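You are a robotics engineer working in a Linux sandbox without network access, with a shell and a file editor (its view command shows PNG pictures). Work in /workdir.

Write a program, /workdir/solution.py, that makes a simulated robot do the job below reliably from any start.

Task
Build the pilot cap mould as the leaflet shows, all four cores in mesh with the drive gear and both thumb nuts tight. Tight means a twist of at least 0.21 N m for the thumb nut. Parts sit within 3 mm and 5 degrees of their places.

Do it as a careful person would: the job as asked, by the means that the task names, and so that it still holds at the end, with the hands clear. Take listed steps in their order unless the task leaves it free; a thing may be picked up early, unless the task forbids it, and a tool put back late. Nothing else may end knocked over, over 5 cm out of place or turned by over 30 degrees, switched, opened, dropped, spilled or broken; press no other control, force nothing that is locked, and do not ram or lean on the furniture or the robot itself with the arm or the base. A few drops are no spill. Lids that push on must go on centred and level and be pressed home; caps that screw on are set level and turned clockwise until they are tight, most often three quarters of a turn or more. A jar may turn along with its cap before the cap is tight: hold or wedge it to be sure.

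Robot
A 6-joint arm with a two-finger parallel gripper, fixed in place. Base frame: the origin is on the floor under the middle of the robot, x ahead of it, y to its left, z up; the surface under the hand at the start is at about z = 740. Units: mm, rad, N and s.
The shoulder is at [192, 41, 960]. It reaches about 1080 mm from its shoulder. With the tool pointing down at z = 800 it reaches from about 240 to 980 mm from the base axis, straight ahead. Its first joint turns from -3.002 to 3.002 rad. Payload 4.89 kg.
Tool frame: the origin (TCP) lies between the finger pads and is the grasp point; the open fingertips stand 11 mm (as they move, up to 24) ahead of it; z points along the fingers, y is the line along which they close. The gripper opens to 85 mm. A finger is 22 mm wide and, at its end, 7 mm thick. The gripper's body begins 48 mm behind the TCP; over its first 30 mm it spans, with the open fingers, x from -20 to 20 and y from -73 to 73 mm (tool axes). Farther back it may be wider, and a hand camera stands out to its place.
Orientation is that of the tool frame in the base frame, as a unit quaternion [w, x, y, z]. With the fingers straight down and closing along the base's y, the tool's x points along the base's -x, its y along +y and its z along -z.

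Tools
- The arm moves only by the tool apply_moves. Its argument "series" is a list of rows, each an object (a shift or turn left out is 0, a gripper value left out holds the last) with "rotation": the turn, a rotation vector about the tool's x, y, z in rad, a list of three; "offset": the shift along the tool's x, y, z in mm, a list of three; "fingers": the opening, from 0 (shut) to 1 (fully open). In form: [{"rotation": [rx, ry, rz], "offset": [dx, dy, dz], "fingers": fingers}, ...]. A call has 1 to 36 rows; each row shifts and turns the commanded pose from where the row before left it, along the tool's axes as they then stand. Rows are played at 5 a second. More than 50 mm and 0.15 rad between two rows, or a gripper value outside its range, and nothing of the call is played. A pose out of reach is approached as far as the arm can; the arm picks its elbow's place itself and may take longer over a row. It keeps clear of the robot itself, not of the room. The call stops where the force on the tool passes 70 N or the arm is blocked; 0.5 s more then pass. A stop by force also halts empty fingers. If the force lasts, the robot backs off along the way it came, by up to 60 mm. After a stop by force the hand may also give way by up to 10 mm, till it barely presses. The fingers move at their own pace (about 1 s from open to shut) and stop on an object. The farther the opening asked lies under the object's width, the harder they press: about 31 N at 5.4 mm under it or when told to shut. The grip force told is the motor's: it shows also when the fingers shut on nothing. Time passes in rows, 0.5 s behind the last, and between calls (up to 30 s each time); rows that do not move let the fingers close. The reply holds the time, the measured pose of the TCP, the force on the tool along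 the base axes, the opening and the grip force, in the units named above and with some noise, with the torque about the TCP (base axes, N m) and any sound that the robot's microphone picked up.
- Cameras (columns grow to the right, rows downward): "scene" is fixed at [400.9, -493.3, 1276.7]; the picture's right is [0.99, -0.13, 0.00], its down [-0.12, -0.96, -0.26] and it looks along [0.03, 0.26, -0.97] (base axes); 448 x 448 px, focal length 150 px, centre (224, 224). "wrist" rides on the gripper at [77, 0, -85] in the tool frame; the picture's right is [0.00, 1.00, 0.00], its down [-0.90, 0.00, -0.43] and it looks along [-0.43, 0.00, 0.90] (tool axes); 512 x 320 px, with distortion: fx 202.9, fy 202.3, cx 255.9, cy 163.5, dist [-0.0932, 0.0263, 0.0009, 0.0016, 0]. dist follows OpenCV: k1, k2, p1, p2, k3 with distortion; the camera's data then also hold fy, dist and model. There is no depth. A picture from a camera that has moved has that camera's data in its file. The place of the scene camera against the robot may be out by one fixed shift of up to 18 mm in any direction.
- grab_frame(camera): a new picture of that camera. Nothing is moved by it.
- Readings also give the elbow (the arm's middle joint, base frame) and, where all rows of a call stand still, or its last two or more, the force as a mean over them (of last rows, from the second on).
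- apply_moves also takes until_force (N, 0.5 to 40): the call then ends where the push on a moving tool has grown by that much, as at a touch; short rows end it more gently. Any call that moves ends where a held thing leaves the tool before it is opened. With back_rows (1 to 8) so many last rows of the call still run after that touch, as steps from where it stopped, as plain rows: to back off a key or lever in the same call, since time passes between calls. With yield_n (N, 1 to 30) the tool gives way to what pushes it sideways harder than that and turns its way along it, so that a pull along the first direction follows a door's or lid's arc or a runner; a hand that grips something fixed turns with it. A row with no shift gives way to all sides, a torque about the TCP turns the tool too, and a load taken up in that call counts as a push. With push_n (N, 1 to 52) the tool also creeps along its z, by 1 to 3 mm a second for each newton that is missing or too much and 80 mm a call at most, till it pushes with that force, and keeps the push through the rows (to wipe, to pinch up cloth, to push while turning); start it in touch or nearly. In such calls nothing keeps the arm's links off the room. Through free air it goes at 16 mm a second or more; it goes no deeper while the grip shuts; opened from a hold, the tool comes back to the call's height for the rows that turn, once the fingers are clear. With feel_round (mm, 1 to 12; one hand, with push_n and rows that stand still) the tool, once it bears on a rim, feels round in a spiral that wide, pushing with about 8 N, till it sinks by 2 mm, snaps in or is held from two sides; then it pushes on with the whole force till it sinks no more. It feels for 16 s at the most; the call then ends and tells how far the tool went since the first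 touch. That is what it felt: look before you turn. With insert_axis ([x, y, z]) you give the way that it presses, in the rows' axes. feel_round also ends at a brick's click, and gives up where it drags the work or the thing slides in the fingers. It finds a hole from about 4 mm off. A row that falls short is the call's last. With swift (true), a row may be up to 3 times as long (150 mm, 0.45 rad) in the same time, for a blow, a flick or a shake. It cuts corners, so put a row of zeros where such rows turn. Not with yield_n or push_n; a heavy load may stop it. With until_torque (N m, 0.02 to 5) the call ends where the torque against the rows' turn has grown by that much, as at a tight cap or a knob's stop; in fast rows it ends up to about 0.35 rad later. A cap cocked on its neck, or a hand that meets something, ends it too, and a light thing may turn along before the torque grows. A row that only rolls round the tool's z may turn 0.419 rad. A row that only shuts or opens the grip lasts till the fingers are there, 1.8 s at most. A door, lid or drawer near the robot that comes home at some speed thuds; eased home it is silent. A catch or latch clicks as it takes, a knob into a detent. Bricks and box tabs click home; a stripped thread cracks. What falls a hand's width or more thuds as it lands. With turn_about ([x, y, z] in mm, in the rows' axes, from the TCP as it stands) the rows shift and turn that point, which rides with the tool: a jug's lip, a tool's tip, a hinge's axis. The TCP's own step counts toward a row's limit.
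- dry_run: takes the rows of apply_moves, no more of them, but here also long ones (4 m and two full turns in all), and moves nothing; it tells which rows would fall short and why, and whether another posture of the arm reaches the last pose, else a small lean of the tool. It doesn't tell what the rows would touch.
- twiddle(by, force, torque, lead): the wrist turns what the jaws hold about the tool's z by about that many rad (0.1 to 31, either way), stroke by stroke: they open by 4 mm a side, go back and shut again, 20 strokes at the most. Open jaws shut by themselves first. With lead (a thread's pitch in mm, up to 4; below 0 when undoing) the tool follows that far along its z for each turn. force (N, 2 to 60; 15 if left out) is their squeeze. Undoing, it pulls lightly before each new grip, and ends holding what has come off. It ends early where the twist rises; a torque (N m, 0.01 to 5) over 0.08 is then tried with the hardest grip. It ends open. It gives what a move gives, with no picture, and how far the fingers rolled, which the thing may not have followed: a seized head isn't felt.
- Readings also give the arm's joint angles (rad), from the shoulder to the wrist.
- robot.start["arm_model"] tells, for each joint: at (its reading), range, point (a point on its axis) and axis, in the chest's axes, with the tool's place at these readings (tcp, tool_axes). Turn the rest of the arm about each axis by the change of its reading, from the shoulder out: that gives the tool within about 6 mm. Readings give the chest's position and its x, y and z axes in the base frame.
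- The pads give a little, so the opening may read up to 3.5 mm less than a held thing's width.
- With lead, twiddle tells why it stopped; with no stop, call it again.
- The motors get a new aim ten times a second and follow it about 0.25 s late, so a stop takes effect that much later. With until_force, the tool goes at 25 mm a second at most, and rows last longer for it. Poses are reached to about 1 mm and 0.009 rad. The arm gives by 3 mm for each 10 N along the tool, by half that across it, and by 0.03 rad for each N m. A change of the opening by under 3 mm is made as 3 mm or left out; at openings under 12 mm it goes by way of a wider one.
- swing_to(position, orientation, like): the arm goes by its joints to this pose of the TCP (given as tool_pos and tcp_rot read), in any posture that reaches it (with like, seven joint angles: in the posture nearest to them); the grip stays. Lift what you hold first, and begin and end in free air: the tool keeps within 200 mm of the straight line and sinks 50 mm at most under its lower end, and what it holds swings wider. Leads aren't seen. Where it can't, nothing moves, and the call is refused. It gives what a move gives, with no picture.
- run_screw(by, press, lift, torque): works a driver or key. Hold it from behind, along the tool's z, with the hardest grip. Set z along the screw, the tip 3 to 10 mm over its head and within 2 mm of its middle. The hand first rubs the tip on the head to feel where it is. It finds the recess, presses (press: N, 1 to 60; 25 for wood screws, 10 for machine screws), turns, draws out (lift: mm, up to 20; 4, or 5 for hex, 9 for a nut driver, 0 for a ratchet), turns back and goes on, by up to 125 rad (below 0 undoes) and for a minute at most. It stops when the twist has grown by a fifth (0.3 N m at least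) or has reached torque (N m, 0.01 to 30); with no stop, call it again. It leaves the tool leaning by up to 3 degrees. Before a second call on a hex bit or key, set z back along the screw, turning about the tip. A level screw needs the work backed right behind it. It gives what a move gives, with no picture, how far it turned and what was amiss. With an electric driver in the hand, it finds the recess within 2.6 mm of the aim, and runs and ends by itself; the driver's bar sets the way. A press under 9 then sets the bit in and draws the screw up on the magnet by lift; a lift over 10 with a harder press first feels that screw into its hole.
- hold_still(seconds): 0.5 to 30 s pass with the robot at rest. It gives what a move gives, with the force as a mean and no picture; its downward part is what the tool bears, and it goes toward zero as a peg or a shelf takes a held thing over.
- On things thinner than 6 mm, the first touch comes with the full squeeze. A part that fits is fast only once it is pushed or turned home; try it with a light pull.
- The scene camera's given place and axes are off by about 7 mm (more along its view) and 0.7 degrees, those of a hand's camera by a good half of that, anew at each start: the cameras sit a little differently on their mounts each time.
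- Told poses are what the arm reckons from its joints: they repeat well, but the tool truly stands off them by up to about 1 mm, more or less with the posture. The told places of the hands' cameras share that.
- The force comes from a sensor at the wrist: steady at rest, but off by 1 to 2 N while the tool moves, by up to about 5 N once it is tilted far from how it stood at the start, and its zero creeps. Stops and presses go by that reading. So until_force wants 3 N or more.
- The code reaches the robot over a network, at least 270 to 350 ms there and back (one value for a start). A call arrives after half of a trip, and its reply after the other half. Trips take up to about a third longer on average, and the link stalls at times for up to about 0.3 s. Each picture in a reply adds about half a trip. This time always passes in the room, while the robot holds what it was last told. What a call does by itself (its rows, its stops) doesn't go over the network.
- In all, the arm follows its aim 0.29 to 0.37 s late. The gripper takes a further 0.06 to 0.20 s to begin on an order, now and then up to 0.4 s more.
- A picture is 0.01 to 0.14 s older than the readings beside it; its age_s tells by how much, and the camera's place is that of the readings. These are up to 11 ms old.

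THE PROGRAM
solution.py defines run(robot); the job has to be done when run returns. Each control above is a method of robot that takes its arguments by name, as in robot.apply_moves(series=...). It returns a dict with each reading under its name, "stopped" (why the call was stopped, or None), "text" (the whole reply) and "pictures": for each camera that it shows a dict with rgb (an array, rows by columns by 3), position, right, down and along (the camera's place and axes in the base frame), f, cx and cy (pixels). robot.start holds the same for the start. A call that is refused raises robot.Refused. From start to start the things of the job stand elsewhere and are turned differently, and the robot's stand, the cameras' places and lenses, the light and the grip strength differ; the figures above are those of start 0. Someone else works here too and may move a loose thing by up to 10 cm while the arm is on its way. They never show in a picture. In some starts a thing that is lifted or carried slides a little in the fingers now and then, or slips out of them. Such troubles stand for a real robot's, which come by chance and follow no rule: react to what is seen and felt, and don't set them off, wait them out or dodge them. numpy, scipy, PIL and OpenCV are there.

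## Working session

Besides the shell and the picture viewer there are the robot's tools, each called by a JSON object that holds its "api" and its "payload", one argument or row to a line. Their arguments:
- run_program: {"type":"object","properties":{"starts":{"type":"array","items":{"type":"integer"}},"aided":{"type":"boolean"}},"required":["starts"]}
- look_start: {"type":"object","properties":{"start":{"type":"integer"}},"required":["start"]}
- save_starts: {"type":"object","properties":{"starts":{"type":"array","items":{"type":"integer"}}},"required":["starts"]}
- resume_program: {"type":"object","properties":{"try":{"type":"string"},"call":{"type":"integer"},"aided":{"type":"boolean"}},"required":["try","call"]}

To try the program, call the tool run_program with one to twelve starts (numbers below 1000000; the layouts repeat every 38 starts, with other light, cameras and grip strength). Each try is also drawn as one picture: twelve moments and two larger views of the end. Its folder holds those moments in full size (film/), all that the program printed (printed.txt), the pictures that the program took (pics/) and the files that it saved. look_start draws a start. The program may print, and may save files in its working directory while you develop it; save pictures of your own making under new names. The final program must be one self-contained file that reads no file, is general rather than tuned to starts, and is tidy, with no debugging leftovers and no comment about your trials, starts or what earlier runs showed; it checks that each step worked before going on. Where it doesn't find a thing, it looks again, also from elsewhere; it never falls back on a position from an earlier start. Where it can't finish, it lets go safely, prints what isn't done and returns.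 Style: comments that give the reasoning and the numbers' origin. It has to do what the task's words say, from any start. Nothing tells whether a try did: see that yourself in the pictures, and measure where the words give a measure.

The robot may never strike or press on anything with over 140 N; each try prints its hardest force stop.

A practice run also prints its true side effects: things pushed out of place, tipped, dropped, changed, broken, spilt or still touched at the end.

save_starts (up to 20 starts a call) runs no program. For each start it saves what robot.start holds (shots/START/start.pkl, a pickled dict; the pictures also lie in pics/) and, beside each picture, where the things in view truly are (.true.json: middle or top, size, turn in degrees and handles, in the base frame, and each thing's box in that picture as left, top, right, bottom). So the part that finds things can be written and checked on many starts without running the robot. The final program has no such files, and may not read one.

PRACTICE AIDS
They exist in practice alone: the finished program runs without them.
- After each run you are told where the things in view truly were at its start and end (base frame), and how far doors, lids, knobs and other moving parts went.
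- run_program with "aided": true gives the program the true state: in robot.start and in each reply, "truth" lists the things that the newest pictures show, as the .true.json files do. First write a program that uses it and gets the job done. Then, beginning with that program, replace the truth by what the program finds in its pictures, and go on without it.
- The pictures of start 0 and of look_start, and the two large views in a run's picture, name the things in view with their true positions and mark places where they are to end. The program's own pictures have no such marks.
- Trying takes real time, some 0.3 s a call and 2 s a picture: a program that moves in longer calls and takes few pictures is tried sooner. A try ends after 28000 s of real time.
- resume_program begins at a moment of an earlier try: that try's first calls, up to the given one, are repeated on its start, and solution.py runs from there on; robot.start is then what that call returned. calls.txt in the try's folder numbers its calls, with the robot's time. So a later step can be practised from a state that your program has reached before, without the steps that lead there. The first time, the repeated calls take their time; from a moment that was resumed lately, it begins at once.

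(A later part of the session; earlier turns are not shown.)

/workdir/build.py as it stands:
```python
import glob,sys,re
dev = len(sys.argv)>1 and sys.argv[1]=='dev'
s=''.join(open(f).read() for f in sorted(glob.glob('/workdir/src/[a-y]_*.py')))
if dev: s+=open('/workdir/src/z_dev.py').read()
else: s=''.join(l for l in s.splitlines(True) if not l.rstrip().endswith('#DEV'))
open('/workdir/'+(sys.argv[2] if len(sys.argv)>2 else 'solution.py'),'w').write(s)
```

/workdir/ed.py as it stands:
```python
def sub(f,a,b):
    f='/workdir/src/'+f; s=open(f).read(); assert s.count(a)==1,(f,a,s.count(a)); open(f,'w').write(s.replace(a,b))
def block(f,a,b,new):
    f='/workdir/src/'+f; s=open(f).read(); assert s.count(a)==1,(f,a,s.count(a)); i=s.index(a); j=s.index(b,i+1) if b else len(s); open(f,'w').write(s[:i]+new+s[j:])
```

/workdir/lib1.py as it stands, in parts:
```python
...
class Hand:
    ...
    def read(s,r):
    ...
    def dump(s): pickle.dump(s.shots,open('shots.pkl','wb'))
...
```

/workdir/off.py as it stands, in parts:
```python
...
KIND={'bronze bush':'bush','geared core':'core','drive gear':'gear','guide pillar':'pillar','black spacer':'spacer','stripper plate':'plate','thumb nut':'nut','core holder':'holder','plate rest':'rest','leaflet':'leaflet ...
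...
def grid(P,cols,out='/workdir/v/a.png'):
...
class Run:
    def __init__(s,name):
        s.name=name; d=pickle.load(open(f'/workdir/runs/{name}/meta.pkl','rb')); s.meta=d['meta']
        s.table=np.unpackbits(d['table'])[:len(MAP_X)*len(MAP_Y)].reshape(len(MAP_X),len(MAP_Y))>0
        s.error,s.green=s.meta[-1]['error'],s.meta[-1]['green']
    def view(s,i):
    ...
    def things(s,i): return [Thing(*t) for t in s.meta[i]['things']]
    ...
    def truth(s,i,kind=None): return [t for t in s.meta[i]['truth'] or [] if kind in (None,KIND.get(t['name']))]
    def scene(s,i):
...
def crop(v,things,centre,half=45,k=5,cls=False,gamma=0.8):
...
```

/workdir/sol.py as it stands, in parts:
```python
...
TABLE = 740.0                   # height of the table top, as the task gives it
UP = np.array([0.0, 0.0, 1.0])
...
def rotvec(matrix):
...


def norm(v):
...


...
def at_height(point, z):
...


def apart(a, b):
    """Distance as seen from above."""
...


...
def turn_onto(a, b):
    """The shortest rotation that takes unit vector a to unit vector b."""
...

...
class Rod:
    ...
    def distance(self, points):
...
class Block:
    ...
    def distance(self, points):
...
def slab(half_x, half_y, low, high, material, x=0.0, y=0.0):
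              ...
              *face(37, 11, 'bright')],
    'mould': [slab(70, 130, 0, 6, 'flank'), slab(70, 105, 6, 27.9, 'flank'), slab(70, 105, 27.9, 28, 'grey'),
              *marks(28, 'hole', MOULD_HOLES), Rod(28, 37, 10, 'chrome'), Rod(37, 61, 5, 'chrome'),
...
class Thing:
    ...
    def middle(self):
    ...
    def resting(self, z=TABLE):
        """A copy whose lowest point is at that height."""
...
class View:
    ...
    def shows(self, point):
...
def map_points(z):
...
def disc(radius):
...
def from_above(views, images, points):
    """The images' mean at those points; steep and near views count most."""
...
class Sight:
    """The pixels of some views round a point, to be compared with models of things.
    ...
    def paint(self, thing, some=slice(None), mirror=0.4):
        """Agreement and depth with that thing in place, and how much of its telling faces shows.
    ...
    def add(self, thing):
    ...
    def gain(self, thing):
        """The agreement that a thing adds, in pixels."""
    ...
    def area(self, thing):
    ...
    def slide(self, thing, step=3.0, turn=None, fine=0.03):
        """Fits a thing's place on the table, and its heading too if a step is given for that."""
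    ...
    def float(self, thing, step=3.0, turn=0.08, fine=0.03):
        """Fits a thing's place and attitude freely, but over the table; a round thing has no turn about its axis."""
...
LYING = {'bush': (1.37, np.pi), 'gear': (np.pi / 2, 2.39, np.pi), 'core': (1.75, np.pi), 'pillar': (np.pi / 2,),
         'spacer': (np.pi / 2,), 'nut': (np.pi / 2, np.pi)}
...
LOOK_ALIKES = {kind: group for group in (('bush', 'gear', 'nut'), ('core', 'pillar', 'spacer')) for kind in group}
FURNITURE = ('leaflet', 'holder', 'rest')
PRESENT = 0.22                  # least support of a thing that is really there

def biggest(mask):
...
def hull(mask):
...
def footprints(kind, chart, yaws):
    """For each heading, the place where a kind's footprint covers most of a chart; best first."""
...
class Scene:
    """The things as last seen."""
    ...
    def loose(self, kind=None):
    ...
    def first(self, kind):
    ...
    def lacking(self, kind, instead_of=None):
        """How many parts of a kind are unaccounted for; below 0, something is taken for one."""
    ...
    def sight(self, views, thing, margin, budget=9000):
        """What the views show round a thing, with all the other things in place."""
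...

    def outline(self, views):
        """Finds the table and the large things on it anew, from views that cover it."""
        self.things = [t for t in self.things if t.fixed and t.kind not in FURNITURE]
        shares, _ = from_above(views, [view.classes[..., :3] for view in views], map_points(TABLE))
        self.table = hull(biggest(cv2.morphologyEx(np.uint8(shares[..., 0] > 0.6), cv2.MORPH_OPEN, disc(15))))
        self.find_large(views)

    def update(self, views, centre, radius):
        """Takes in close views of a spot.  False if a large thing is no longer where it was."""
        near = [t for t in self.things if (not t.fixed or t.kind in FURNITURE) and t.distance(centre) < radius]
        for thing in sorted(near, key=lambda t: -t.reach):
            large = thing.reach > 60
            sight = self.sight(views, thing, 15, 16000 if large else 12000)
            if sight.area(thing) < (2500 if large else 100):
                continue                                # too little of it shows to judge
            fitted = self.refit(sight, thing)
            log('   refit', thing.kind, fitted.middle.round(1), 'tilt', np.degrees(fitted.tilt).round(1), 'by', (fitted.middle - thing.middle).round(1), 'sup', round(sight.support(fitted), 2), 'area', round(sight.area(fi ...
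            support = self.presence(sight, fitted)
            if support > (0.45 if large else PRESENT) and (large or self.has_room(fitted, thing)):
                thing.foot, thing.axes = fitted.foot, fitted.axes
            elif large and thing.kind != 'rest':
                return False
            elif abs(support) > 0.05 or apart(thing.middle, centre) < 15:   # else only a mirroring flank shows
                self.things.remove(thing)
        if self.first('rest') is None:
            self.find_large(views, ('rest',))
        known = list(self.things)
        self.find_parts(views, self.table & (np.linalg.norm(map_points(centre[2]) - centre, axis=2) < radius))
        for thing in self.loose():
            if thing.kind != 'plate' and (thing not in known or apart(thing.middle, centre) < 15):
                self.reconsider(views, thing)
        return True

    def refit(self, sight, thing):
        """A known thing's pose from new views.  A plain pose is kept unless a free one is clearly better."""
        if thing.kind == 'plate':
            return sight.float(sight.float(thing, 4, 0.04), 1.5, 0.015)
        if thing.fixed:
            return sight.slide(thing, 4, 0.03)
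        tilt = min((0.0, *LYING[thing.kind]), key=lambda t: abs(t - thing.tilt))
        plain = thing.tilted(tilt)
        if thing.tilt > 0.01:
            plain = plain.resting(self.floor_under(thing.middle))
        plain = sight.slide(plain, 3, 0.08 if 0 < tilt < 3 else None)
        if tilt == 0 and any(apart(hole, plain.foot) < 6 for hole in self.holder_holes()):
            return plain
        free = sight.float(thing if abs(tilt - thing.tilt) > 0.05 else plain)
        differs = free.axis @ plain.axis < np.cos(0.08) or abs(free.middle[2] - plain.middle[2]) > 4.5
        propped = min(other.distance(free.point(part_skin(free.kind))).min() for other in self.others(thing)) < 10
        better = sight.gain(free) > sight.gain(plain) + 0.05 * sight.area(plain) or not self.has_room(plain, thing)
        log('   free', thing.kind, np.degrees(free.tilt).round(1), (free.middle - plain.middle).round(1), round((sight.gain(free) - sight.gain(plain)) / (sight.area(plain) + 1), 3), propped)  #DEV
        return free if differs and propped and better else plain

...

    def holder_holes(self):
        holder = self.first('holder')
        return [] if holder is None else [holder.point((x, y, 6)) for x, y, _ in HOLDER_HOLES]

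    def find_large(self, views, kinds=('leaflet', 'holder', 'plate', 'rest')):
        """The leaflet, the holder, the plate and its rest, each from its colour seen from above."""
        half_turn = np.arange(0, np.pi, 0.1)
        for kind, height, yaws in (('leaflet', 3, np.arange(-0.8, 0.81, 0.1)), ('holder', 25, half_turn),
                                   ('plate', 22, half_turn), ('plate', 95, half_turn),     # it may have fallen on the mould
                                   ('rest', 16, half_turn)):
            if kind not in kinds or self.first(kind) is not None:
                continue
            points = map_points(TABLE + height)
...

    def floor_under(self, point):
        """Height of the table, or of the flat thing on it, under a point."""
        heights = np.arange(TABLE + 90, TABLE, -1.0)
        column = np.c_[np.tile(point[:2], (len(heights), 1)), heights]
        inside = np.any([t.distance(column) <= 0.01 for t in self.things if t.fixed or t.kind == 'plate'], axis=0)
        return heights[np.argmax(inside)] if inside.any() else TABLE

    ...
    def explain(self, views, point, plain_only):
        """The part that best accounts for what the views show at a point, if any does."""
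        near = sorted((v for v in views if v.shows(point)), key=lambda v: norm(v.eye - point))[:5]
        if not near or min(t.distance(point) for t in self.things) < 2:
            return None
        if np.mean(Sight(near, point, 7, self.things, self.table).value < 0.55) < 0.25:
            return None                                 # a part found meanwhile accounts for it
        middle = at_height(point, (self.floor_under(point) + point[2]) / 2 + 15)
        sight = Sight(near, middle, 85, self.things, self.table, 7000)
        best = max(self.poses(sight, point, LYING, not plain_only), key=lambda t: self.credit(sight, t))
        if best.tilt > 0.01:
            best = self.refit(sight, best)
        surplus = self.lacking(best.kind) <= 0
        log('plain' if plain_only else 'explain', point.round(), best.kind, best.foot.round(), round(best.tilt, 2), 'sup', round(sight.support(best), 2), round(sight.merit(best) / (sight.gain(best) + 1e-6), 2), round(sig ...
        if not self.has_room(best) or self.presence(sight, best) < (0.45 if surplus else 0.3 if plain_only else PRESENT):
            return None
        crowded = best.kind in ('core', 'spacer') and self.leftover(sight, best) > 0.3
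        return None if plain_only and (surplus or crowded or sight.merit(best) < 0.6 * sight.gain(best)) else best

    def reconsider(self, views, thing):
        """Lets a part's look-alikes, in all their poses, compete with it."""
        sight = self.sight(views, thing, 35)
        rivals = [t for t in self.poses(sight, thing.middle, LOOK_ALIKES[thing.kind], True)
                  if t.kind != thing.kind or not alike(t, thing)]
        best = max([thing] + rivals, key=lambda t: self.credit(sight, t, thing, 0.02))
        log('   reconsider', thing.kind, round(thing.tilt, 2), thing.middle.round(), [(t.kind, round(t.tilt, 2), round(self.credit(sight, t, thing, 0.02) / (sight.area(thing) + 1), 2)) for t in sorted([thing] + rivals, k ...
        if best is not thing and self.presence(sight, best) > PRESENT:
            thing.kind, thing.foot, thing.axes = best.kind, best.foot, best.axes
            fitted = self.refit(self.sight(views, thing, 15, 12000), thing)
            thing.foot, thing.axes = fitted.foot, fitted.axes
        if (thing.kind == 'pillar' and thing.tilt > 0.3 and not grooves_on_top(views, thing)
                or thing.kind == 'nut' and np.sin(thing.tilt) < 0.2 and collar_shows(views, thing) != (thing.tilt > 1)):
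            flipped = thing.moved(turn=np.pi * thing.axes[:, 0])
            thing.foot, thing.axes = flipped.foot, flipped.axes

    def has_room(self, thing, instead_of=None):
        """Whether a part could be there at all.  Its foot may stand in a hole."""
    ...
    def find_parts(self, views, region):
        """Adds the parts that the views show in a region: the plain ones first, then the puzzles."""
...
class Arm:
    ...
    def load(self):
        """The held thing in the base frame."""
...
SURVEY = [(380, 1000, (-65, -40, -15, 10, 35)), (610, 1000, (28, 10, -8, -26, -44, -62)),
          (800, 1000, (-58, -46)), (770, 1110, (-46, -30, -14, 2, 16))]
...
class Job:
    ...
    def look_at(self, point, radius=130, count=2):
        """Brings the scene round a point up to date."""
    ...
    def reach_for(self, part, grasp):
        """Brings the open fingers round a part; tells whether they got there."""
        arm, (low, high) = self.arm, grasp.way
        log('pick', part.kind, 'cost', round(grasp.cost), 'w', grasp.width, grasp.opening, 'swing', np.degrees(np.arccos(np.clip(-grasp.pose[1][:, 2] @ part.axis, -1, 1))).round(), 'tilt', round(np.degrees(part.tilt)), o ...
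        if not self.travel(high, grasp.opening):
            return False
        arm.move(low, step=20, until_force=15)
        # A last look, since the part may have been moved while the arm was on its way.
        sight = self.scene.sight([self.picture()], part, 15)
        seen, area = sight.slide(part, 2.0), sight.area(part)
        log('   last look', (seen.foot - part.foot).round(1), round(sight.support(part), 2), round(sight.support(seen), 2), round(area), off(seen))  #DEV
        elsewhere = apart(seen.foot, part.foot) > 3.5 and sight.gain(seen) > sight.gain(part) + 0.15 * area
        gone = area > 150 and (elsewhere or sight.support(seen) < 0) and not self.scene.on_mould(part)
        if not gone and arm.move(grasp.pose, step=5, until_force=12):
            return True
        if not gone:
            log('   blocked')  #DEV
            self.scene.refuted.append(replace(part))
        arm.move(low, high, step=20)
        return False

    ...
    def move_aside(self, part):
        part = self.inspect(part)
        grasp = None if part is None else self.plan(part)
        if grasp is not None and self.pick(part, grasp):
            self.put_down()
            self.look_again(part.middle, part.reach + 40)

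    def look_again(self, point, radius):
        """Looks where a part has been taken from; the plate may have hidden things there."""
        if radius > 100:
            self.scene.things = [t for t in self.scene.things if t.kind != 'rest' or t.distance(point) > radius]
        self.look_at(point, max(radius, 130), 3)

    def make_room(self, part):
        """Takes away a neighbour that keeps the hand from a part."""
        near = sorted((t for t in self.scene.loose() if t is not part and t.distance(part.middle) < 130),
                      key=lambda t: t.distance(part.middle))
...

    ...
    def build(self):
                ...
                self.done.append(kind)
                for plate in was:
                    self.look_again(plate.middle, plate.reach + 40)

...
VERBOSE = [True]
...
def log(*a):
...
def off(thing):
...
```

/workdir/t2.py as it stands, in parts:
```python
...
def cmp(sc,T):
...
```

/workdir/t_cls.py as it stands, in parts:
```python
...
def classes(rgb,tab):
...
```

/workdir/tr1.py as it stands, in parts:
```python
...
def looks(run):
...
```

```bash
cd /workdir; sed -n '1076,1092p;1153,1165p;1222,1234p;1267,1275p' runs/016_start30/log.txt | cut -c1-170; grep -n "twiddle" runs/016_start30/calls.txt | head -4 | cut -c1-250; for s in runs/01[456]_start*; do echo -n "$(basename $s | cut -c2-3,10-) "; grep "nut touches\|twiddle" $s/log.txt | awk '/touches/{printf "| "} /twiddle/{printf "%d%s ", $2, ($3=="None"?"":"!")}'; grep -m1 "w 2[0-9]\.[0-9] [0-9][0-9]" $s/log.txt | awk '{print "grip",$NF}'; done | column -c 200
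```

```text
   route 6
   at 1311.3 [564.5, -119.2, 896.2] -30.1 F [-0.5, -1.0, 0.8] Tz 0.01 w 27.9 20.7 
   pic 144 call 551 held ERR [ 0.3 -0.2 -0.7] t1
   at 1314.2 [564.8, -119.7, 866.0] -30.1 F [-1.2, -0.9, 0.7] Tz 0.02 w 27.9 20.6 
   at 1317.2 [565.4, -119.0, 850.3] -30.1 F [-0.9, -0.8, 1.2] Tz 0.01 w 27.9 20.8 stopped in row 11: the force on the tool changed by as much as was asked; the commanded 
   nut touches [1.1 0.4 7.4]
   at 1380.4 [564.4, -118.5, 847.5] -47.0 F [-1.21, -0.79, 0.97] Tz 0.0 w 42.0 0.0 
   twiddle 16.005 None
   at 1443.8 [564.2, -118.6, 845.8] -63.6 F [-1.1, -0.89, 1.08] Tz 0.0 w 42.8 0.1 
   twiddle 16.005 None
   at 1512.3 [564.3, -118.4, 845.1] 54.5 F [-0.5, -1.19, 1.0] Tz 0.01 w 41.6 0.0 
   twiddle 11.537 None
   at 1576.3 [564.3, -118.2, 844.7] -142.2 F [-0.38, -0.53, 1.86] Tz 0.0 w 41.2 0.1 
   twiddle 16.005 None
   at 1648.2 [564.4, -118.0, 845.0] -101.6 F [-0.24, -0.7, 1.95] Tz 0.01 w 42.8 0.1 
   twiddle 12.881 None
   at 1649.9 [563.4, -118.8, 890.0] -101.6 F [-0.81, -1.04, 1.78] Tz 0.02 w 42.8 0.0 
   at 1915.2 [565.1, -118.7, 850.2] -30.0 F [-0.6, -1.4, 2.1] Tz 0.04 w 26.8 20.6 stopped in row 10: the force on the tool changed by as much as was asked; the commanded 
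   nut touches [1.3 0.4 7.8]
   at 1978.4 [564.4, -118.5, 849.2] -46.7 F [-0.92, -1.2, 1.69] Tz 0.02 w 41.6 0.0 
   twiddle 16.005 None
   at 2041.7 [564.8, -119.0, 847.7] -63.4 F [-0.88, -0.96, 1.52] Tz 0.0 w 41.6 0.0 
   twiddle 16.005 None
   at 2110.0 [565.7, -118.9, 847.4] 176.4 F [-0.7, -1.99, 1.43] Tz 0.01 w 41.2 0.0 
   twiddle 14.661 None
   at 2177.2 [565.2, -118.7, 846.8] 3.3 F [-0.57, -1.29, 2.1] Tz 0.01 w 42.8 0.0 
   twiddle 9.303 None
   at 2250.9 [564.4, -118.4, 846.5] -175.8 F [-1.06, -1.58, 2.27] Tz 0.0 w 41.6 0.0 
   twiddle 15.708 None
   at 2252.7 [564.7, -118.2, 890.2] -175.6 F [-1.3, -1.32, 1.79] Tz 0.0 w 41.6 0.1 
   at 2502.4 [564.5, -118.4, 850.5] -29.7 F [0.9, 1.5, 2.0] Tz 0.02 w 27.9 20.7 stopped in row 10: the force on the tool changed by as much as was asked; the commanded po
   nut touches [0.7 0.9 8.3]
   at 2565.4 [564.2, -118.6, 848.1] -45.9 F [-0.85, -0.51, 1.17] Tz -0.01 w 42.4 0.1 
   twiddle 16.005 None
   at 2628.9 [564.1, -118.4, 845.7] -62.9 F [-0.72, -1.33, 1.8] Tz 0.03 w 42.0 0.0 
   twiddle 16.005 None
   at 2710.0 [564.7, -118.4, 845.8] 22.7 F [-0.72, -1.4, 1.7] Tz -0.01 w 42.4 0.0 
   twiddle 15.254 None
   at 2775.3 [564.4, -118.6, 844.9] -174.2 F [-1.03, -0.66, 1.98] Tz 0.01 w 41.2 0.0 
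   twiddle 16.005 None
   at 2812.2 [563.7, -118.2, 845.2] -44.3 F [-0.12, -1.07, 1.04] Tz 0.01 w 42.8 0.0 the twist at the wrist rose to the torque asked for
   twiddle 4.014 the twist at the wrist rose to the torque asked for
   at 2813.9 [563.4, -117.9, 890.9] -44.3 F [-0.97, -1.07, 1.83] Tz 0.0 w 42.8 0.1 
   at 2856.5 [565.2, -282.9, 849.5] -40.2 F [0.1, -0.3, 1.1] Tz 0.02 w 26.8 20.2 stopped in row 10: the force on the tool changed by as much as was asked; the commanded p
   nut touches [1.5 0.3 7.3]
   at 2919.2 [564.5, -282.3, 846.9] -56.9 F [-0.86, -1.18, 0.67] Tz 0.01 w 41.6 0.0 
   twiddle 16.005 None
   at 2983.0 [564.2, -282.5, 843.5] -73.5 F [-0.64, -0.4, 1.11] Tz 0.02 w 41.6 0.0 
   twiddle 16.005 None
   at 3049.2 [564.0, -281.9, 842.3] 83.1 F [-0.26, -0.79, 0.92] Tz 0.0 w 41.6 0.1 the twist at the wrist rose to the torque asked for
   twiddle 10.542 the twist at the wrist rose to the torque asked for
   at 3051.0 [563.7, -281.4, 890.8] 83.1 F [-1.02, -0.81, 0.73] Tz 0.0 w 41.6 0.0 
554:554 1380.4 s twiddle
555:555 1443.8 s twiddle
556:556 1512.3 s twiddle
557:557 1576.3 s twiddlebash: column: command not found
```

```bash
cd /workdir; for s in runs/01[456]_start*; do echo -n "$(basename $s | cut -c2-3,10-) g$(grep -m1 -o "w 2[0-9]\.[0-9] [0-9][0-9]\.[0-9]" $s/log.txt | cut -d' ' -f3) "; grep "nut touches\|twiddle" $s/log.txt | awk '/touches/{printf "| "} /twiddle/{printf "%d%s ", $2, ($3=="None"?"":"!")}'; echo; done | sed 's/16 16 /+ /g' | paste - - 
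```

```text
1413 g39.8 	1414 g36.3 | 16! 32! 38! | 16! 32! 38! 
1417 g21.9 | 16! 32! 41! 41! | 16! 32! 37! 	1419 g35.9 | 16! 32! 38! | 16! 32! 38! 
142 g22.9 	1421 g42.8 | 16! 32! 37! | 16! 32! 38! 
1423 g 	1427 g32.6 
1429 g30.7 | 16! 32! 37! | 16! 32! 38! 	1431 g34.0 | 16! 32! 37! | 16! 32! 37! 
1437 g35.0 | 16! 32! 38! | 16! 32! 38! 	149 g44.9 | 16! 32! 38! | 16! 32! 38! 
1510 g31.3 | 16 | + 6! | + 5! 	1511 g25.9 | 16 | 5! | + 5! | + + 16 | + + 16 | 2! 
1512 g25.2 | 16 | + 5! 	1515 g29.7 | 16 | + 5! | + 5! 
1516 g24.8 | 4! | + 10 3! | + 9! 	1518 g22.3 
1520 g34.2 | 16 | + 6! | + 6! 	154 g28.6 | 16 | + 5! | + 6! 
155 g24.1 | 16 | + 6! | + 6! 	156 g40.2 | 16 | + 6! | 5! | + 14 15 15 | + + 13 | + + 14 | + 16 14 15 | + 16 14 15 | 12 15 15 15 15 | + + 16 | 2! | + 6! 
157 g39.4 | 16 | + 6! | + 5! 	158 g36.1 | 16 | + 6! | + 6! 
1622 g36.5 | + 6! | + 5! 	1624 g31.9 
1625 g23.9 | + 10! | + 6! 	1626 g44.1 
1628 g37.8 | + 6! | + 5! 	1630 g20.7 | + 11 16 12 | + 14 9 15 | + 15 16 4! | + 10! 
1632 g37.1 | + 6! | + 6! 	1633 g29.9 | + 5! | + 5! 
1634 g37.7 | + 5! | + 5! 	1635 g38.8 | + 6! | + 6! 
1636 g41.6 | + 8! 	1649 g28.9 | + 6! | + 6! 
```

```bash
cd /workdir; python3 - <<'E'
from ed import *
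sub('b_models.py',"slab(70, 130, 0, 6, 'flank'), slab(70, 105, 6, 27.9, 'flank')","slab(70, 130, 0, 8, 'flank'), slab(70, 105, 8, 27.9, 'flank')")
E
cat > t11.py <<'E'
# replays the first survey of runs; records every candidate's features with its label
from off import *
import t2
VERBOSE[0]=False
REC=[]; cur={}
orig=Scene.presence
def feats(sight,t):
    v,_,sh=sight.paint(t,mirror=0.0); k=sight.stride**2
    return dict(A=float(np.sum(sh))*k,g=float((v-sight.value).sum())*k,ub=float((sh*(1-sight.value)).sum())*k,ua=float((sh*(1-v)).sum())*k,
       pro=float(np.maximum(v-sight.value,0).sum())*k,con=float(np.maximum(sight.value-v,0).sum())*k)
def presence(self,sight,t):
    r=orig(self,sight,t)
    if t.reach<60:
        L=[u for u in cur['T'] if KIND.get(u['name'])==t.kind and norm(t.middle-u['centre'])<9 and min(abs(u['tilt']-np.degrees(t.tilt)),abs(180-u['tilt']-np.degrees(t.tilt)))<25]
        near=[u for u in cur['T'] if KIND.get(u['name']) in LYING and norm(t.middle-u['centre'])<45 and not any(norm(x.middle-u['centre'])<9 for x in self.things if x is not t)]
        REC.append(dict(run=cur['run'],kind=t.kind,mid=t.middle,tilt=t.tilt,real=bool(L),near=bool(near),p=r,room=self.has_room(t) if sys._getframe(1).f_code.co_name=='explain' else True,
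            lack=self.lacking(t.kind),by=sys._getframe(1).f_code.co_name,plain=sys._getframe(1).f_locals.get('plain_only'),pics=cur.get('pics'),**feats(sight,t)))
    return r
Scene.presence=presence
def survey(run):
    R=Run(run); V=[R.view(i) for i in range(18)]; T={}
    for i in range(18):
        for t in R.truth(i): T[(t['name'],tuple(t['centre']))]=t
    m=Thing(*R.meta[30]['things'][0]); m=Thing('mould',m.foot,m.axes,True)
    return V,[t for t in T.values() if t['name'] in KIND],m
if __name__=='__main__':
  for run in sys.argv[2:]:
    V,T,m=survey(run); cur.update(T=T,run=run); t=time.time(); sc=Scene(m); sc.outline(V); sc.find_parts(V,sc.table)
    print(run,round(time.time()-t),[x for x in t2.cmp(sc,T) if not x.startswith('off')],flush=True)
    pickle.dump(sc,open(f'/tmp/sc_{run}.pkl','wb'))
  pickle.dump(REC,open(sys.argv[1],'wb'))
E
ls runs/*/meta.pkl | sed 's#runs/##; s#/meta.pkl##' | tr '\n' ' '; python3 -c "
from sol import *
print(sum(len(d) for _,_,d in SURVEY))"
```

```text
011_start0 011_start1 011_start3 013_start0 014_start13 014_start14 014_start17 014_start19 014_start2 014_start21 014_start27 014_start29 014_start31 014_start37 014_start9 015_start10 015_start11 015_start12 015_start15 015_start16 015_start18 015_start20 015_start4 015_start5 015_start6 015_start7 015_start8 016_start22 016_start24 016_start25 016_start26 016_start28 016_start30 016_start32 016_start33 016_start34 016_start35 016_start36 016_start49 18
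```

```bash
cd /workdir; python3 build.py dev sol.py; sed -i "s/^subprocess.run('python3 .workdir.build.py dev sol.py',shell=True)/import os\nif not os.environ.get('NOBUILD'): subprocess.run('python3 \/workdir\/build.py dev sol.py',shell=True)/" off.py
cat > surv2.sh <<'E'
python3 build.py dev sol.py; export NOBUILD=1 OMP_NUM_THREADS=1 OPENBLAS_NUM_THREADS=1
L=($(ls runs/01[1456]*/meta.pkl | sed 's#runs/##; s#/meta.pkl##'))
python3 t11.py /tmp/r1.pkl ${L[@]:0:19} > /tmp/a.txt 2>&1 & python3 t11.py /tmp/r2.pkl ${L[@]:19} > /tmp/b.txt 2>&1; wait
cat /tmp/a.txt /tmp/b.txt | grep -v '\[\]$'
E
time bash surv2.sh
```

```text
014_start17 22 ['MISS nut [ 648 -676  748] t0']
016_start24 29 ['MISS core [ 586 -275  788] t0']
016_start26 11 ['MISS core [ 591 -184  788] t0']
real	6m47.983s
user	13m18.030s
sys	0m3.153s
```

```bash
cd /workdir; cat > t12.py <<'E'
from t11 import *
import tr1
for run in sys.argv[2:]:
    R=Run(run)
    for n,(kind,p,pics,why) in enumerate(tr1.looks(run)):
        sc=R.scene(pics[0])
        if why=='inspect' and sc.mould.distance(p)>90 and n%4: continue
        if why=='inspect' and n>26: continue
        T={(t['name'],tuple(t['centre'])):t for i in pics for t in R.truth(i)}
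        cur.update(T=list(T.values()),run=run,pics=pics); V=[R.view(i) for i in pics]
        sc.update(V,p if why=='inspect' else at_height(p,sc.floor_under(p)+15),130 if why=='inspect' else 200)
pickle.dump(REC,open(sys.argv[1],'wb'))
E
export NOBUILD=1 OMP_NUM_THREADS=1 OPENBLAS_NUM_THREADS=1; L=($(ls runs/01[46]*/meta.pkl | sed 's#runs/##; s#/meta.pkl##'))
time (timeout 570 python3 t12.py /tmp/r3.pkl ${L[@]:0:12} > /tmp/a.txt 2>&1 & timeout 570 python3 t12.py /tmp/r4.pkl ${L[@]:12} > /tmp/b.txt 2>&1; wait); cat /tmp/a.txt /tmp/b.txt | tail; ls -la /tmp/r?.pkl
```

```text
-rw-r--r-- 1 agent agent  98695 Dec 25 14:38 /tmp/r1.pkl
-rw-r--r-- 1 agent agent  90487 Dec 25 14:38 /tmp/r2.pkl
-rw-r--r-- 1 agent agent 101823 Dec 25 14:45 /tmp/r3.pkl
-rw-r--r-- 1 agent agent  76149 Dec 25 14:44 /tmp/r4.pkl
real	5m54.975s
user	10m42.480s
sys	0m1.783s
```

```bash
cd /workdir; cat > t13.py <<'E'
import pickle,numpy as np
R=sum((pickle.load(open(f'/tmp/r{i}.pkl','rb')) for i in (1,2,3,4)),[])
R=[r for r in R if r['room'] and r['A']>100]
for r in R: r['s']=r['g']/(r['A']+30); r['q']=r['g']/(r['ub']+r['ua']+0.15*r['A']+30); r['w']=r['g']/(r['pro']+r['con']+0.15*r['A']+30)
def show(L):
    seen=set()
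    for r in L:
        k=(r['run'],r['kind'],tuple((r['mid']/10).round()),r['pics'] and r['pics'][0])
        if k in seen: continue
        seen.add(k); print(r['run'][1:].replace('_start','/'),r['by'][:3],r['pics'] and r['pics'][0],r['kind'],r['mid'].astype(int),'t%.1f'%r['tilt'],'lack',r['lack'],'A%d s%.2f q%.2f w%.2f ub%.2f ua%.2f'%(r['A'],r['s'],r['q'],r['w'],r['ub']/r['A'],r['ua']/r['A']))
        if len(seen)>=22: break
real=[r for r in R if r['real']]; ph=[r for r in R if not r['real'] and not r['near']]
print(len(real),len(ph)); print('REAL low s'); show(sorted([r for r in real if r['kind']!='pillar' or r['w']<0.4],key=lambda r:r['s']))
print('PHANTOM high w'); show(sorted(ph,key=lambda r:-r['w']))
E
python3 t13.py
```

```text
1073 639
REAL low s
16/36 upd 25 core [549 -77 786] t0.0 lack 0 A1470 s-0.07 q-0.16 w-0.25 ub0.10 ua0.16
16/24 exp 137 core [ 585 -275  788] t0.0 lack 1 A3349 s-0.04 q-0.13 w-0.17 ub0.07 ua0.10
16/36 upd 42 pillar [683 -13 796] t0.0 lack 0 A290 s-0.00 q-0.00 w-0.01 ub0.19 ua0.19
14/27 exp 29 pillar [745 -66 796] t0.0 lack 1 A402 s-0.00 q-0.00 w-0.00 ub0.33 ua0.33
14/9 upd 42 pillar [827 -31 796] t0.0 lack -2 A1987 s-0.00 q-0.00 w-0.00 ub0.08 ua0.08
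16/30 exp 75 pillar [698  27 796] t0.0 lack 1 A280 s0.00 q0.00 w0.00 ub0.37 ua0.37
16/30 exp 83 pillar [698  28 796] t0.0 lack 1 A285 s0.00 q0.00 w0.00 ub0.38 ua0.38
16/26 upd 56 core [ 590 -183  780] t0.0 lack 0 A4155 s0.03 q0.11 w0.13 ub0.10 ua0.06
14/2 upd 41 pillar [634  -5 796] t0.0 lack -1 A354 s0.05 q0.07 w0.19 ub0.29 ua0.25
16/24 exp None core [ 585 -275  788] t0.0 lack 1 A1932 s0.10 q0.21 w0.25 ub0.21 ua0.11
16/26 exp 30 core [ 591 -183  788] t0.0 lack 1 A1471 s0.13 q0.22 w0.29 ub0.26 ua0.14
16/26 exp None core [ 591 -183  788] t0.0 lack 1 A2944 s0.14 q0.27 w0.34 ub0.26 ua0.11
16/24 exp 25 core [ 585 -274  788] t0.0 lack 1 A1261 s0.17 q0.24 w0.36 ub0.36 ua0.20
16/26 exp None pillar [632 -74 796] t0.0 lack 1 A874 s0.21 q0.23 w0.30 ub0.49 ua0.24
11/0 exp None pillar [622 -18 796] t0.0 lack 1 A1036 s0.21 q0.27 w0.35 ub0.45 ua0.20
16/32 exp None pillar [ 580 -147  796] t0.0 lack 1 A1329 s0.22 q0.29 w0.37 ub0.42 ua0.16
14/21 exp None pillar [ 604 -152  796] t0.0 lack 1 A980 s0.22 q0.31 w0.40 ub0.38 ua0.15
16/24 exp None pillar [ 597 -182  796] t0.0 lack 1 A1100 s0.23 q0.30 w0.38 ub0.44 ua0.18
16/36 exp None core [550 -77 780] t0.0 lack 1 A2740 s0.24 q0.37 w0.45 ub0.36 ua0.13
16/36 exp None core [550 -76 788] t0.0 lack 1 A2903 s0.24 q0.37 w0.45 ub0.37 ua0.12
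15/5 exp None spacer [ 482 -380  759] t0.0 lack 1 A1674 s0.25 q0.37 w0.41 ub0.39 ua0.12
16/36 upd 93 core [550 -76 786] t0.0 lack 0 A4623 s0.25 q0.39 w0.47 ub0.36 ua0.12
PHANTOM high w
16/26 upd 142 nut [ 707 -693  748] t0.0 lack -12 A2002 s0.86 q0.73 w0.84 ub0.95 ua0.09
16/26 upd 120 nut [ 715 -592  748] t0.0 lack -8 A1637 s0.90 q0.73 w0.83 ub0.98 ua0.09
14/27 rec 51 bush [ 754 -285  754] t3.1 lack 0 A2839 s0.84 q0.71 w0.83 ub0.94 ua0.11
16/26 upd 131 nut [ 711 -594  748] t0.0 lack -12 A2322 s0.86 q0.72 w0.83 ub0.94 ua0.09
16/26 upd 142 nut [ 713 -594  748] t0.0 lack -12 A2778 s0.87 q0.72 w0.82 ub0.96 ua0.10
16/26 upd 120 nut [ 684 -585  754] t1.6 lack -8 A1516 s0.79 q0.64 w0.81 ub0.94 ua0.15
16/26 upd 131 nut [ 705 -698  748] t0.0 lack -12 A1840 s0.74 q0.71 w0.81 ub0.81 ua0.07
16/26 upd 142 nut [ 769 -591  754] t1.6 lack -12 A1120 s0.81 q0.64 w0.80 ub0.96 ua0.16
16/26 upd 142 nut [ 651 -699  754] t1.6 lack -12 A1468 s0.79 q0.62 w0.80 ub0.96 ua0.17
16/26 upd 142 nut [ 762 -706  754] t1.6 lack -12 A1677 s0.80 q0.63 w0.80 ub0.96 ua0.17
16/26 upd 142 nut [ 686 -586  754] t1.6 lack -12 A925 s0.77 q0.62 w0.79 ub0.93 ua0.16
16/26 upd 120 nut [ 711 -655  748] t3.1 lack -8 A1454 s0.83 q0.67 w0.79 ub0.96 ua0.13
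16/26 upd 142 nut [ 710 -657  748] t3.1 lack -12 A2156 s0.83 q0.67 w0.79 ub0.96 ua0.14
16/26 upd 120 nut [ 757 -705  754] t1.6 lack -8 A1243 s0.78 q0.61 w0.78 ub0.96 ua0.18
14/9 rec 42 nut [849 -81 754] t1.6 lack -1 A915 s0.71 q0.61 w0.78 ub0.87 ua0.15
16/26 upd 131 nut [ 741 -589  754] t1.6 lack -12 A1604 s0.71 q0.61 w0.78 ub0.87 ua0.16
16/26 upd 131 nut [ 709 -668  748] t3.1 lack -12 A1733 s0.81 q0.65 w0.77 ub0.95 ua0.15
16/26 upd 120 gear [ 706 -684  757] t2.7 lack -1 A2339 s0.76 q0.63 w0.77 ub0.91 ua0.15
16/26 upd 142 nut [ 658 -586  754] t1.6 lack -12 A786 s0.75 q0.59 w0.76 ub0.96 ua0.19
16/26 upd 120 nut [ 747 -587  754] t1.6 lack -8 A1062 s0.77 q0.60 w0.76 ub0.95 ua0.19
16/26 upd 131 nut [ 650 -700  754] t1.6 lack -12 A1775 s0.74 q0.60 w0.76 ub0.92 ua0.18
16/26 upd 131 nut [ 762 -707  754] t1.6 lack -12 A1382 s0.76 q0.60 w0.75 ub0.94 ua0.18
```

```bash
cd /workdir; cat >> t13.py <<'E'
print('PHANTOM cores/pillars/spacers'); show(sorted([r for r in ph if r['kind'] in('core','pillar','spacer')],key=lambda r:-r['w']))
print('PHANTOM warm'); show(sorted([r for r in ph if r['kind'] not in('core','pillar','spacer') and r['run']!='016_start26'],key=lambda r:-r['w'])[:14])
E
python3 t13.py | sed -n '/PHANTOM cores/,$p'; grep -n "rest\|^search\|^put\|^pick" runs/016_start26/log.txt | sed -n '12,40p' | cut -c1-150
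```

```text
PHANTOM cores/pillars/spacers
14/9 upd 42 pillar [ 979 -136  748] t1.6 lack 0 A311 s0.80 q0.72 w0.74 ub0.92 ua0.06
16/28 exp 111 spacer [ 661 -213  834] t0.0 lack 0 A2289 s0.25 q0.45 w0.58 ub0.32 ua0.08
15/16 exp None spacer [ 680 -554  752] t1.6 lack 0 A961 s0.37 q0.36 w0.55 ub0.62 ua0.26
16/26 exp 169 pillar [ 483 -465  790] t0.0 lack 0 A996 s0.36 q0.41 w0.55 ub0.55 ua0.20
14/13 exp 55 core [ 781 -144  786] t1.8 lack 0 A553 s0.31 q0.43 w0.51 ub0.44 ua0.12
14/19 exp 31 pillar [786 -47 748] t1.6 lack 0 A216 s0.32 q0.27 w0.51 ub0.72 ua0.35
16/34 exp 87 pillar [669  -9 748] t1.6 lack 0 A260 s0.36 q0.33 w0.49 ub0.69 ua0.27
14/9 upd 42 pillar [919 -84 815] t0.3 lack -1 A1280 s0.15 q0.13 w0.44 ub0.53 ua0.46
15/16 exp None spacer [ 664 -547  759] t0.0 lack 0 A1054 s0.32 q0.32 w0.44 ub0.58 ua0.26
16/30 exp 30 pillar [385  56 790] t0.0 lack 0 A489 s0.17 q0.22 w0.44 ub0.40 ua0.23
15/15 exp None spacer [ 717 -619  752] t1.6 lack 0 A911 s0.26 q0.24 w0.44 ub0.59 ua0.32
15/16 exp None spacer [ 665 -547  759] t0.0 lack 0 A1098 s0.28 q0.28 w0.42 ub0.57 ua0.28
14/13 exp None pillar [900 179 748] t1.6 lack 0 A227 s0.28 q0.23 w0.41 ub0.69 ua0.38
14/31 exp 53 pillar [ 718 -371  788] t0.7 lack -1 A624 s0.14 q0.18 w0.38 ub0.40 ua0.25
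14/27 exp 51 pillar [ 664 -159  790] t0.0 lack -1 A597 s0.13 q0.15 w0.37 ub0.41 ua0.30
14/27 exp 39 pillar [ 675 -165  790] t0.0 lack -2 A950 s0.21 q0.22 w0.37 ub0.51 ua0.29
16/26 exp 45 pillar [ 490 -216  790] t0.0 lack 0 A977 s0.18 q0.24 w0.35 ub0.39 ua0.20
15/15 exp None spacer [ 713 -618  759] t0.0 lack 0 A899 s0.20 q0.19 w0.33 ub0.54 ua0.34
14/19 exp 31 pillar [790 -27 800] t1.0 lack 0 A109 s0.20 q0.19 w0.31 ub0.57 ua0.32
16/34 exp 50 pillar [ 661 -125  748] t1.6 lack 0 A1013 s0.16 q0.17 w0.24 ub0.48 ua0.31
14/27 exp 39 pillar [ 677 -169  798] t0.0 lack -2 A1066 s0.14 q0.14 w0.24 ub0.47 ua0.33
16/24 exp None pillar [ 744 -765  748] t1.6 lack 0 A167 s0.12 q0.10 w0.19 ub0.59 ua0.45
PHANTOM warm
14/27 rec 51 bush [ 754 -285  754] t3.1 lack 0 A2839 s0.84 q0.71 w0.83 ub0.94 ua0.11
14/9 rec 42 nut [849 -81 754] t1.6 lack -1 A915 s0.71 q0.61 w0.78 ub0.87 ua0.15
15/16 exp None nut [ 686 -547  754] t1.6 lack 0 A745 s0.37 q0.37 w0.61 ub0.61 ua0.26
15/15 exp None nut [ 725 -617  754] t1.6 lack 0 A547 s0.33 q0.34 w0.59 ub0.58 ua0.25
15/15 exp None bush [ 717 -615  753] t1.4 lack 0 A777 s0.27 q0.27 w0.51 ub0.56 ua0.29
16/33 exp None bush [ 891 -523  753] t1.4 lack 0 A690 s0.26 q0.30 w0.48 ub0.49 ua0.22
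16/33 exp None nut [ 886 -517  754] t1.6 lack 0 A666 s0.25 q0.31 w0.46 ub0.45 ua0.20
487:search core
529:large rest [ 711. -647.  740.] 0.85
551:   rest [ 711. -647.  749.] t0 ERR none 
599:large rest [ 711. -647.  740.] 0.86
624:   rest [ 711. -647.  749.] t0 ERR none 
642:   refit rest [ 710.8 -646.6  749. ] tilt 0.0 by [ 0.1 -0.   0. ] sup 0.89 area 9571 ERR [-1.2 -0.6  0. ] t0
643:pick plate cost 2 w 22 44 swing 0.0 tilt 9 ERR [ 0.1  0.8 -0. ] t9
656:put down plate [438. 220. 779.] 0.0
672:large rest [ 750. -705.  740.] -0.08
752:large rest [ 589. -274.  740.] -0.16
768:large rest [ 750. -600.  740.] -0.46
796:large rest [  876. -1010.   740.] -0.71
862:large rest [ 345. -415.  740.] 0.0
900:large rest [ 893. -339.  740.] 0.0
955:large rest [ 441. -911.  740.] 0.0
1011:large rest [ 354. -398.  740.] 0.01
1059:large rest [ 483. -941.  740.] -0.0
1107:large rest [ 893. -320.  740.] 0.0
1153:large rest [ 498. -374.  740.] 0.0
1201:large rest [ 909. -385.  740.] 0.0
1257:large rest [ 738. -699.  740.] 0.05
1351:large rest [ 802. -212.  740.] 0.0
1367:large rest [ 738. -726.  740.] -0.16
1384:large rest [ 709. -646.  740.] 0.18
1399:large rest [ 797. -672.  740.] -0.21
1417:large rest [759. -72. 740.] -0.19
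1461:large rest [ 374. -676.  740.] 0.09
1553:large rest [ 837. -230.  740.] 0.0
1636:large rest [ 435. -575.  740.] 0.0
```

```bash
cd /workdir; python3 - <<'E'
from ed import *
block('d_scene.py',"    def outline(self, views):","    def refit(self",'''    def outline(self, views):
        """Finds the table and the large things on it anew, from views that cover it."""
        self.things = [t for t in self.things if t.fixed and t.kind not in ('leaflet', 'holder')]
        shares, _ = from_above(views, [view.classes[..., :3] for view in views], map_points(TABLE))
        self.table = hull(biggest(cv2.morphologyEx(np.uint8(shares[..., 0] > 0.6), cv2.MORPH_OPEN, disc(15))))
        self.find_large(views)
        self.find_rest(views)

    def update(self, views, centre, radius):
        """Takes in close views of a spot.  False if a large thing is no longer where it was."""
        if self.first('rest') is None or self.first('rest').distance(centre) < radius + 100:
            self.find_rest(views)
        near = [t for t in self.things if (not t.fixed or t.kind in ('leaflet', 'holder')) and t.distance(centre) < radius]
        for thing in sorted(near, key=lambda t: -t.reach):
            large = thing.reach > 60
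            sight = self.sight(views, thing, 15, 16000 if large else 12000)
            if not large and not self.has_room(thing):
                self.things.remove(thing)
                continue
            if sight.area(thing) < (2500 if large else 100):
                continue                                # too little of it shows to judge
            fitted = self.refit(sight, thing)
            log('   refit', thing.kind, fitted.middle.round(1), 'tilt', np.degrees(fitted.tilt).round(1), 'by', (fitted.middle - thing.middle).round(1), 'sup', round(sight.support(fitted), 2), 'area', round(sight.area(fitted)), off(fitted))  #DEV
            support, slack = sight.support(fitted), self.camouflage(fitted)
            if support + slack > (0.45 if large else PRESENT) and (large or self.has_room(fitted, thing)):
                thing.foot, thing.axes = fitted.foot, fitted.axes
            elif large:
                return False
            elif abs(support) > 0.05 + slack or apart(thing.middle, centre) < 15:   # else the views tell nothing of it
                self.things.remove(thing)
        known = list(self.things)
        self.find_parts(views, self.table & (np.linalg.norm(map_points(centre[2]) - centre, axis=2) < radius))
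        for thing in self.loose():
            if thing.kind != 'plate' and (thing not in known or apart(thing.middle, centre) < 15):
                self.reconsider(views, thing)
        return True

''')
block('d_scene.py',"    def presence(self","    def holder_holes",'''    def camouflage(self, thing):
        """The support that a part lacks through no fault of its own.

        A pillar in the holder shows little but its top, and a core by the mould is steel on steel.
        """
        if thing.kind == 'pillar':
            return 0.17 * (thing.tilt < 0.2 and any(apart(hole, thing.foot) < 8 for hole in self.holder_holes()))
        return 0.2 * (thing.kind == 'core' and self.mould.distance(at_height(thing.middle, TABLE + 20)) < 45)

''')
block('d_scene.py',"    def find_large(self","    def floor_under",'''    def guesses(self, views, kind, height, things):
        """Places for a large thing, from its colour seen from above; the likeliest first."""
        points = map_points(TABLE + height)
        shares, _ = from_above(views, [view.classes[..., :3] for view in views], points)
        green, warm, blue = np.moveaxis(shares, 2, 0)
        chart = {'leaflet': 0.8 - 3 * green - 2 * np.maximum(warm, blue), 'plate': blue - green,
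                 'holder': warm - green, 'rest': warm - 0.3 * green}[kind]
        taken = np.any([t.distance(points) < 3 for t in things], axis=0)
        yaws = np.arange(-0.8, 0.81, 0.1) if kind == 'leaflet' else np.arange(0, np.pi, 0.1)    # it faces the robot
        return footprints(kind, np.where(self.table & ~taken, chart, 0), yaws)

    def find_large(self, views):
        """The leaflet, the holder and the plate, which lies low down or may have fallen on the mould."""
        for kind, height in (('leaflet', 3), ('holder', 25), ('plate', 22), ('plate', 95)):
            if self.first(kind) is not None:
                continue
            thing = self.guesses(views, kind, height, self.things)[0]
            if kind == 'plate':
                thing = thing.resting(TABLE + height - 9)
            for step, margin in ((12, 60), (3, 15)):
                sight = self.sight(views, thing, margin, 16000)
                thing = (sight.float(thing, step, step / 120, 0.1) if kind == 'plate'
                         else sight.slide(thing, step, step / 120, 0.1))
            log('large', kind, thing.foot.round(), round(sight.support(thing), 2))  #DEV
            if sight.support(thing) > (0.45 if kind == 'plate' else PRESENT):
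                self.things.append(thing)

    def find_rest(self, views):
        """The plate's rest.  It may be nearly hidden, so many guesses compete with its last place.

        Small parts are left out, since its bars may have been taken for some.
        """
        last = self.first('rest')
        others = [t for t in self.others(last) if t.fixed or t.kind == 'plate']
        guesses = self.guesses(views, 'rest', 16, others)
        guesses += [Thing('rest', at_height(t.foot, TABLE), turn_onto(t.axis, UP) @ t.axes, True) for t in self.loose('plate')]
        whole = Sight(views, self.mould.foot, np.inf, others, self.table, 60000)
        fits = []
        for guess in sorted(guesses, key=whole.gain)[-4:] + [last] * (last is not None):
            sight = Sight(views, guess.middle, guess.reach + 50, others, self.table, 16000)
            fits.append(sight.slide(guess, 8, 0.08, 0.05) if sight.area(guess) > 2000 else guess)
        best = max(fits, key=lambda t: whole.gain(t) + (0.1 * whole.area(t) + 800) * (last is not None and t is fits[-1]))
        log('large rest', best.foot.round(), round(whole.support(best), 2), round(whole.area(best)), off(best))  #DEV
        self.things = self.others(last) + [best] * (whole.support(best) > PRESENT or last is not None)

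''')
sub('d_scene.py',"if not self.has_room(best) or self.presence(sight, best) < (0.45 if surplus else 0.3 if plain_only else PRESENT):",
"needed = 0.45 if surplus else (0.3 if plain_only else PRESENT) - self.camouflage(best)\n        if not self.has_room(best) or sight.support(best) < needed:")
sub('d_scene.py',"if best is not thing and self.presence(sight, best) > PRESENT:","if best is not thing and sight.support(best) + self.camouflage(best) > PRESENT:")
sub('d_scene.py',"FURNITURE = ('leaflet', 'holder', 'rest')\n","")
sub('f_job.py',"(elsewhere or sight.support(seen) < 0)","(elsewhere or sight.support(seen) + self.scene.camouflage(seen) < 0)")
block('f_job.py',"    def look_again(self","    def make_room","")
sub('f_job.py',"            self.look_again(part.middle, part.reach + 40)\n","            self.look_at(part.middle, max(part.reach + 40, 130), 3)     # it may have hidden something\n")
sub('f_job.py','''                for plate in was:
                    self.look_again(plate.middle, plate.reach + 40)''','''                for plate in was:                       # a nut may have lain under it
                    self.look_at(plate.middle, plate.reach + 40, 3)''')
E
grep -n "FURNITURE\|presence" src/*.py
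cat > t14.py <<'E'
# replays, in order, the survey and the looks near the rest, carrying the rest's pose along
from t11 import *
import re
def looks_all(run):
    L=open(f'/workdir/runs/{run}/log.txt').read().split('\n'); out=[]
    for i,l in enumerate(L):
        if l.startswith('seated plate True') or l.startswith('put down plate'):
            P=[]
            for m in L[i+1:]:
                if m.startswith('   pic') and 'held' not in m: P.append(int(m.split()[1]))
                elif P and not m.startswith(('   at','   route')): break
            out.append(P)
    return out
for run in sys.argv[1:]:
    V,T,m=survey(run); cur.update(T=T,run=run); R=Run(run); t=time.time(); sc=Scene(m); sc.outline(V); rest=sc.first('rest'); plate=sc.first('plate')
    tr=[u for i in range(len(R.meta)) for u in R.truth(i,'rest')]
    e=lambda r: None if r is None or not tr else round(apart(r.middle,tr[0]['centre']),1)
    out=[e(rest),round(time.time()-t)]
    for P in looks_all(run)[:1]:
        if not 0<len(P)<4: continue
        s2=R.scene(P[0]); s2.things=[x for x in s2.things if x.kind!='rest']+[rest]*(rest is not None); before=list(s2.things); t=time.time()
        s2.update([R.view(i) for i in P],plate.middle,plate.reach+40)
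        out+=[e(s2.first('rest')),round(time.time()-t),[(x.kind,x.middle.round()) for x in s2.loose() if x not in before]]
    print(run,*out,flush=True)
E
sed -i 's/^orig=Scene.presence/orig=None/; s/^Scene.presence=presence//' t11.py
python3 build.py dev sol.py; export NOBUILD=1 OMP_NUM_THREADS=1 OPENBLAS_NUM_THREADS=1; L=($(ls runs/01[1456]*/meta.pkl | sed 's#runs/##; s#/meta.pkl##'))
time (python3 t14.py ${L[@]:0:19} > /tmp/a.txt 2>&1 & python3 t14.py ${L[@]:19} > /tmp/b.txt 2>&1; wait); cat /tmp/a.txt /tmp/b.txt | sed 's/_start/\//; s/array//g' | paste - -
```

```text
011/0 None 6	011/1 1.7 7 1.1 5 []
011/3 0.8 6	014/13 3.0 6
014/14 0.3 7 1.4 5 []	014/17 2.0 6 2.9 2 [('nut', ([ 648., -676.,  748.]))]
014/19 0.7 5 0.7 1 []	014/2 2.5 7 2.7 1 []
014/21 None 6 3.0 2 []	014/27 1.6 7
014/29 None 6 None 1 []	014/31 None 6 None 1 []
014/37 2.6 6 3.4 2 [('nut', ([ 471., -786.,  748.]))]	014/9 2.8 7 2.8 1 []
015/10 None 6 None 2 []	015/11 1.2 6 2.1 7 []
015/12 0.6 5 0.5 1 []	015/15 4.1 5 2.2 1 []
015/16 None 5 None 1 []	015/18 None 7
015/20 1.1 6 1.1 3 []	015/4 0.5 6 1.1 4 []
015/5 3.3 6 1.9 2 []	015/6 1.3 6 2.2 8 []
015/7 None 5 None 5 []	015/8 None 5 None 1 []
016/22 2.1 6 0.6 1 []	016/24 1.3 7 3.0 2 []
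016/25 2.9 6 3.3 1 []	016/26 1.4 6 1.6 1 []
016/28 1.2 6 0.3 6 []	016/30 None 7 None 4 []
016/32 None 6 None 13 []	016/33 3.4 5 3.6 1 []
016/34 None 5 None 2 []	016/35 1.7 5 1.2 2 []
016/36 2.6 5 1.5 2 []	016/49 None 5 None 3 []
real	3m1.495s
user	5m33.741s
sys	0m4.081s
```

```bash
cd /workdir; sed -i "s/    tr=\[u for i in range(len(R.meta)) for u in R.truth(i,'rest')\]/    tr=[u for i in range(len(R.meta)) for u in R.truth(i,'rest')] or [dict(centre=x.middle) for x in R.things(len(R.meta)-1) if x.kind=='rest']/; s/None if r is None or not tr/'NOREST' if r is None else None if not tr/" t14.py; export NOBUILD=1 OMP_NUM_THREADS=1 OPENBLAS_NUM_THREADS=1
(python3 t14.py 011_start0 014_start{21,29,31} 015_start{10,16,18} > /tmp/a.txt 2>&1 & python3 t14.py 015_start{7,8} 016_start{30,32,34,49} > /tmp/b.txt 2>&1; wait); cat /tmp/a.txt /tmp/b.txt | sed 's/_start/\//; s/array//g' | paste - -
```

```text
011/0 0.7 5	014/21 NOREST 4 3.0 1 []
014/29 0.4 5 0.7 1 []	014/31 2.1 5 1.9 1 []
015/10 0.8 5 2.9 2 []	015/16 0.6 6 2.3 1 []
015/18 0.6 7	015/7 10.2 6 2.5 4 []
015/8 0.9 5 0.4 1 []	016/30 0.9 5 0.7 4 []
016/32 0.6 5 1.2 13 []	016/34 0.9 6 1.3 3 []
016/49 2.4 6 3.6 3 []	
```

```bash
cd /workdir; python3 - <<'E'
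from t11 import *
VERBOSE[0]=True
P=[]
for run in ('014_start21','015_start7'):
    V,T,m=survey(run); sc=Scene(m); sc.outline(V); R=Run(run)
    print([ (u['centre'],u.get('turn')) for i in range(len(R.meta)) for u in R.truth(i,'rest')][:1],[ (x.foot.round(),np.degrees(rotvec(x.axes)).round()) for x in R.things(len(R.meta)-1) if x.kind=='rest'])
    c=sc.first('plate').middle; W=sorted([v for v in V if v.shows(c)],key=lambda v:norm(v.eye-c))[:4]
    P+=[crop(v,[t for t in sc.things if t.kind=='rest'],c,110,2) for v in W]
grid(P,4)
E
```

```text
large leaflet [ 877. -342.  740.] 0.78
large holder [615. -85. 740.] 0.93
large plate [ 720. -683.  759.] 0.87
large rest [ 720. -683.  740.] 0.22 960 
[([721.0, -684.0, 749.0], None)] [(array([ 719., -683.,  740.]), array([ 0.,  0., -7.]))]
large leaflet [ 902. -353.  740.] 0.73
large holder [686. -36. 740.] 0.95
large plate [ 615. -819.  751.] 0.87
large rest [ 655. -667.  740.] 0.84 12207 
[] [(array([ 652., -676.,  740.]), array([ 0.,  0., 20.]))]
```

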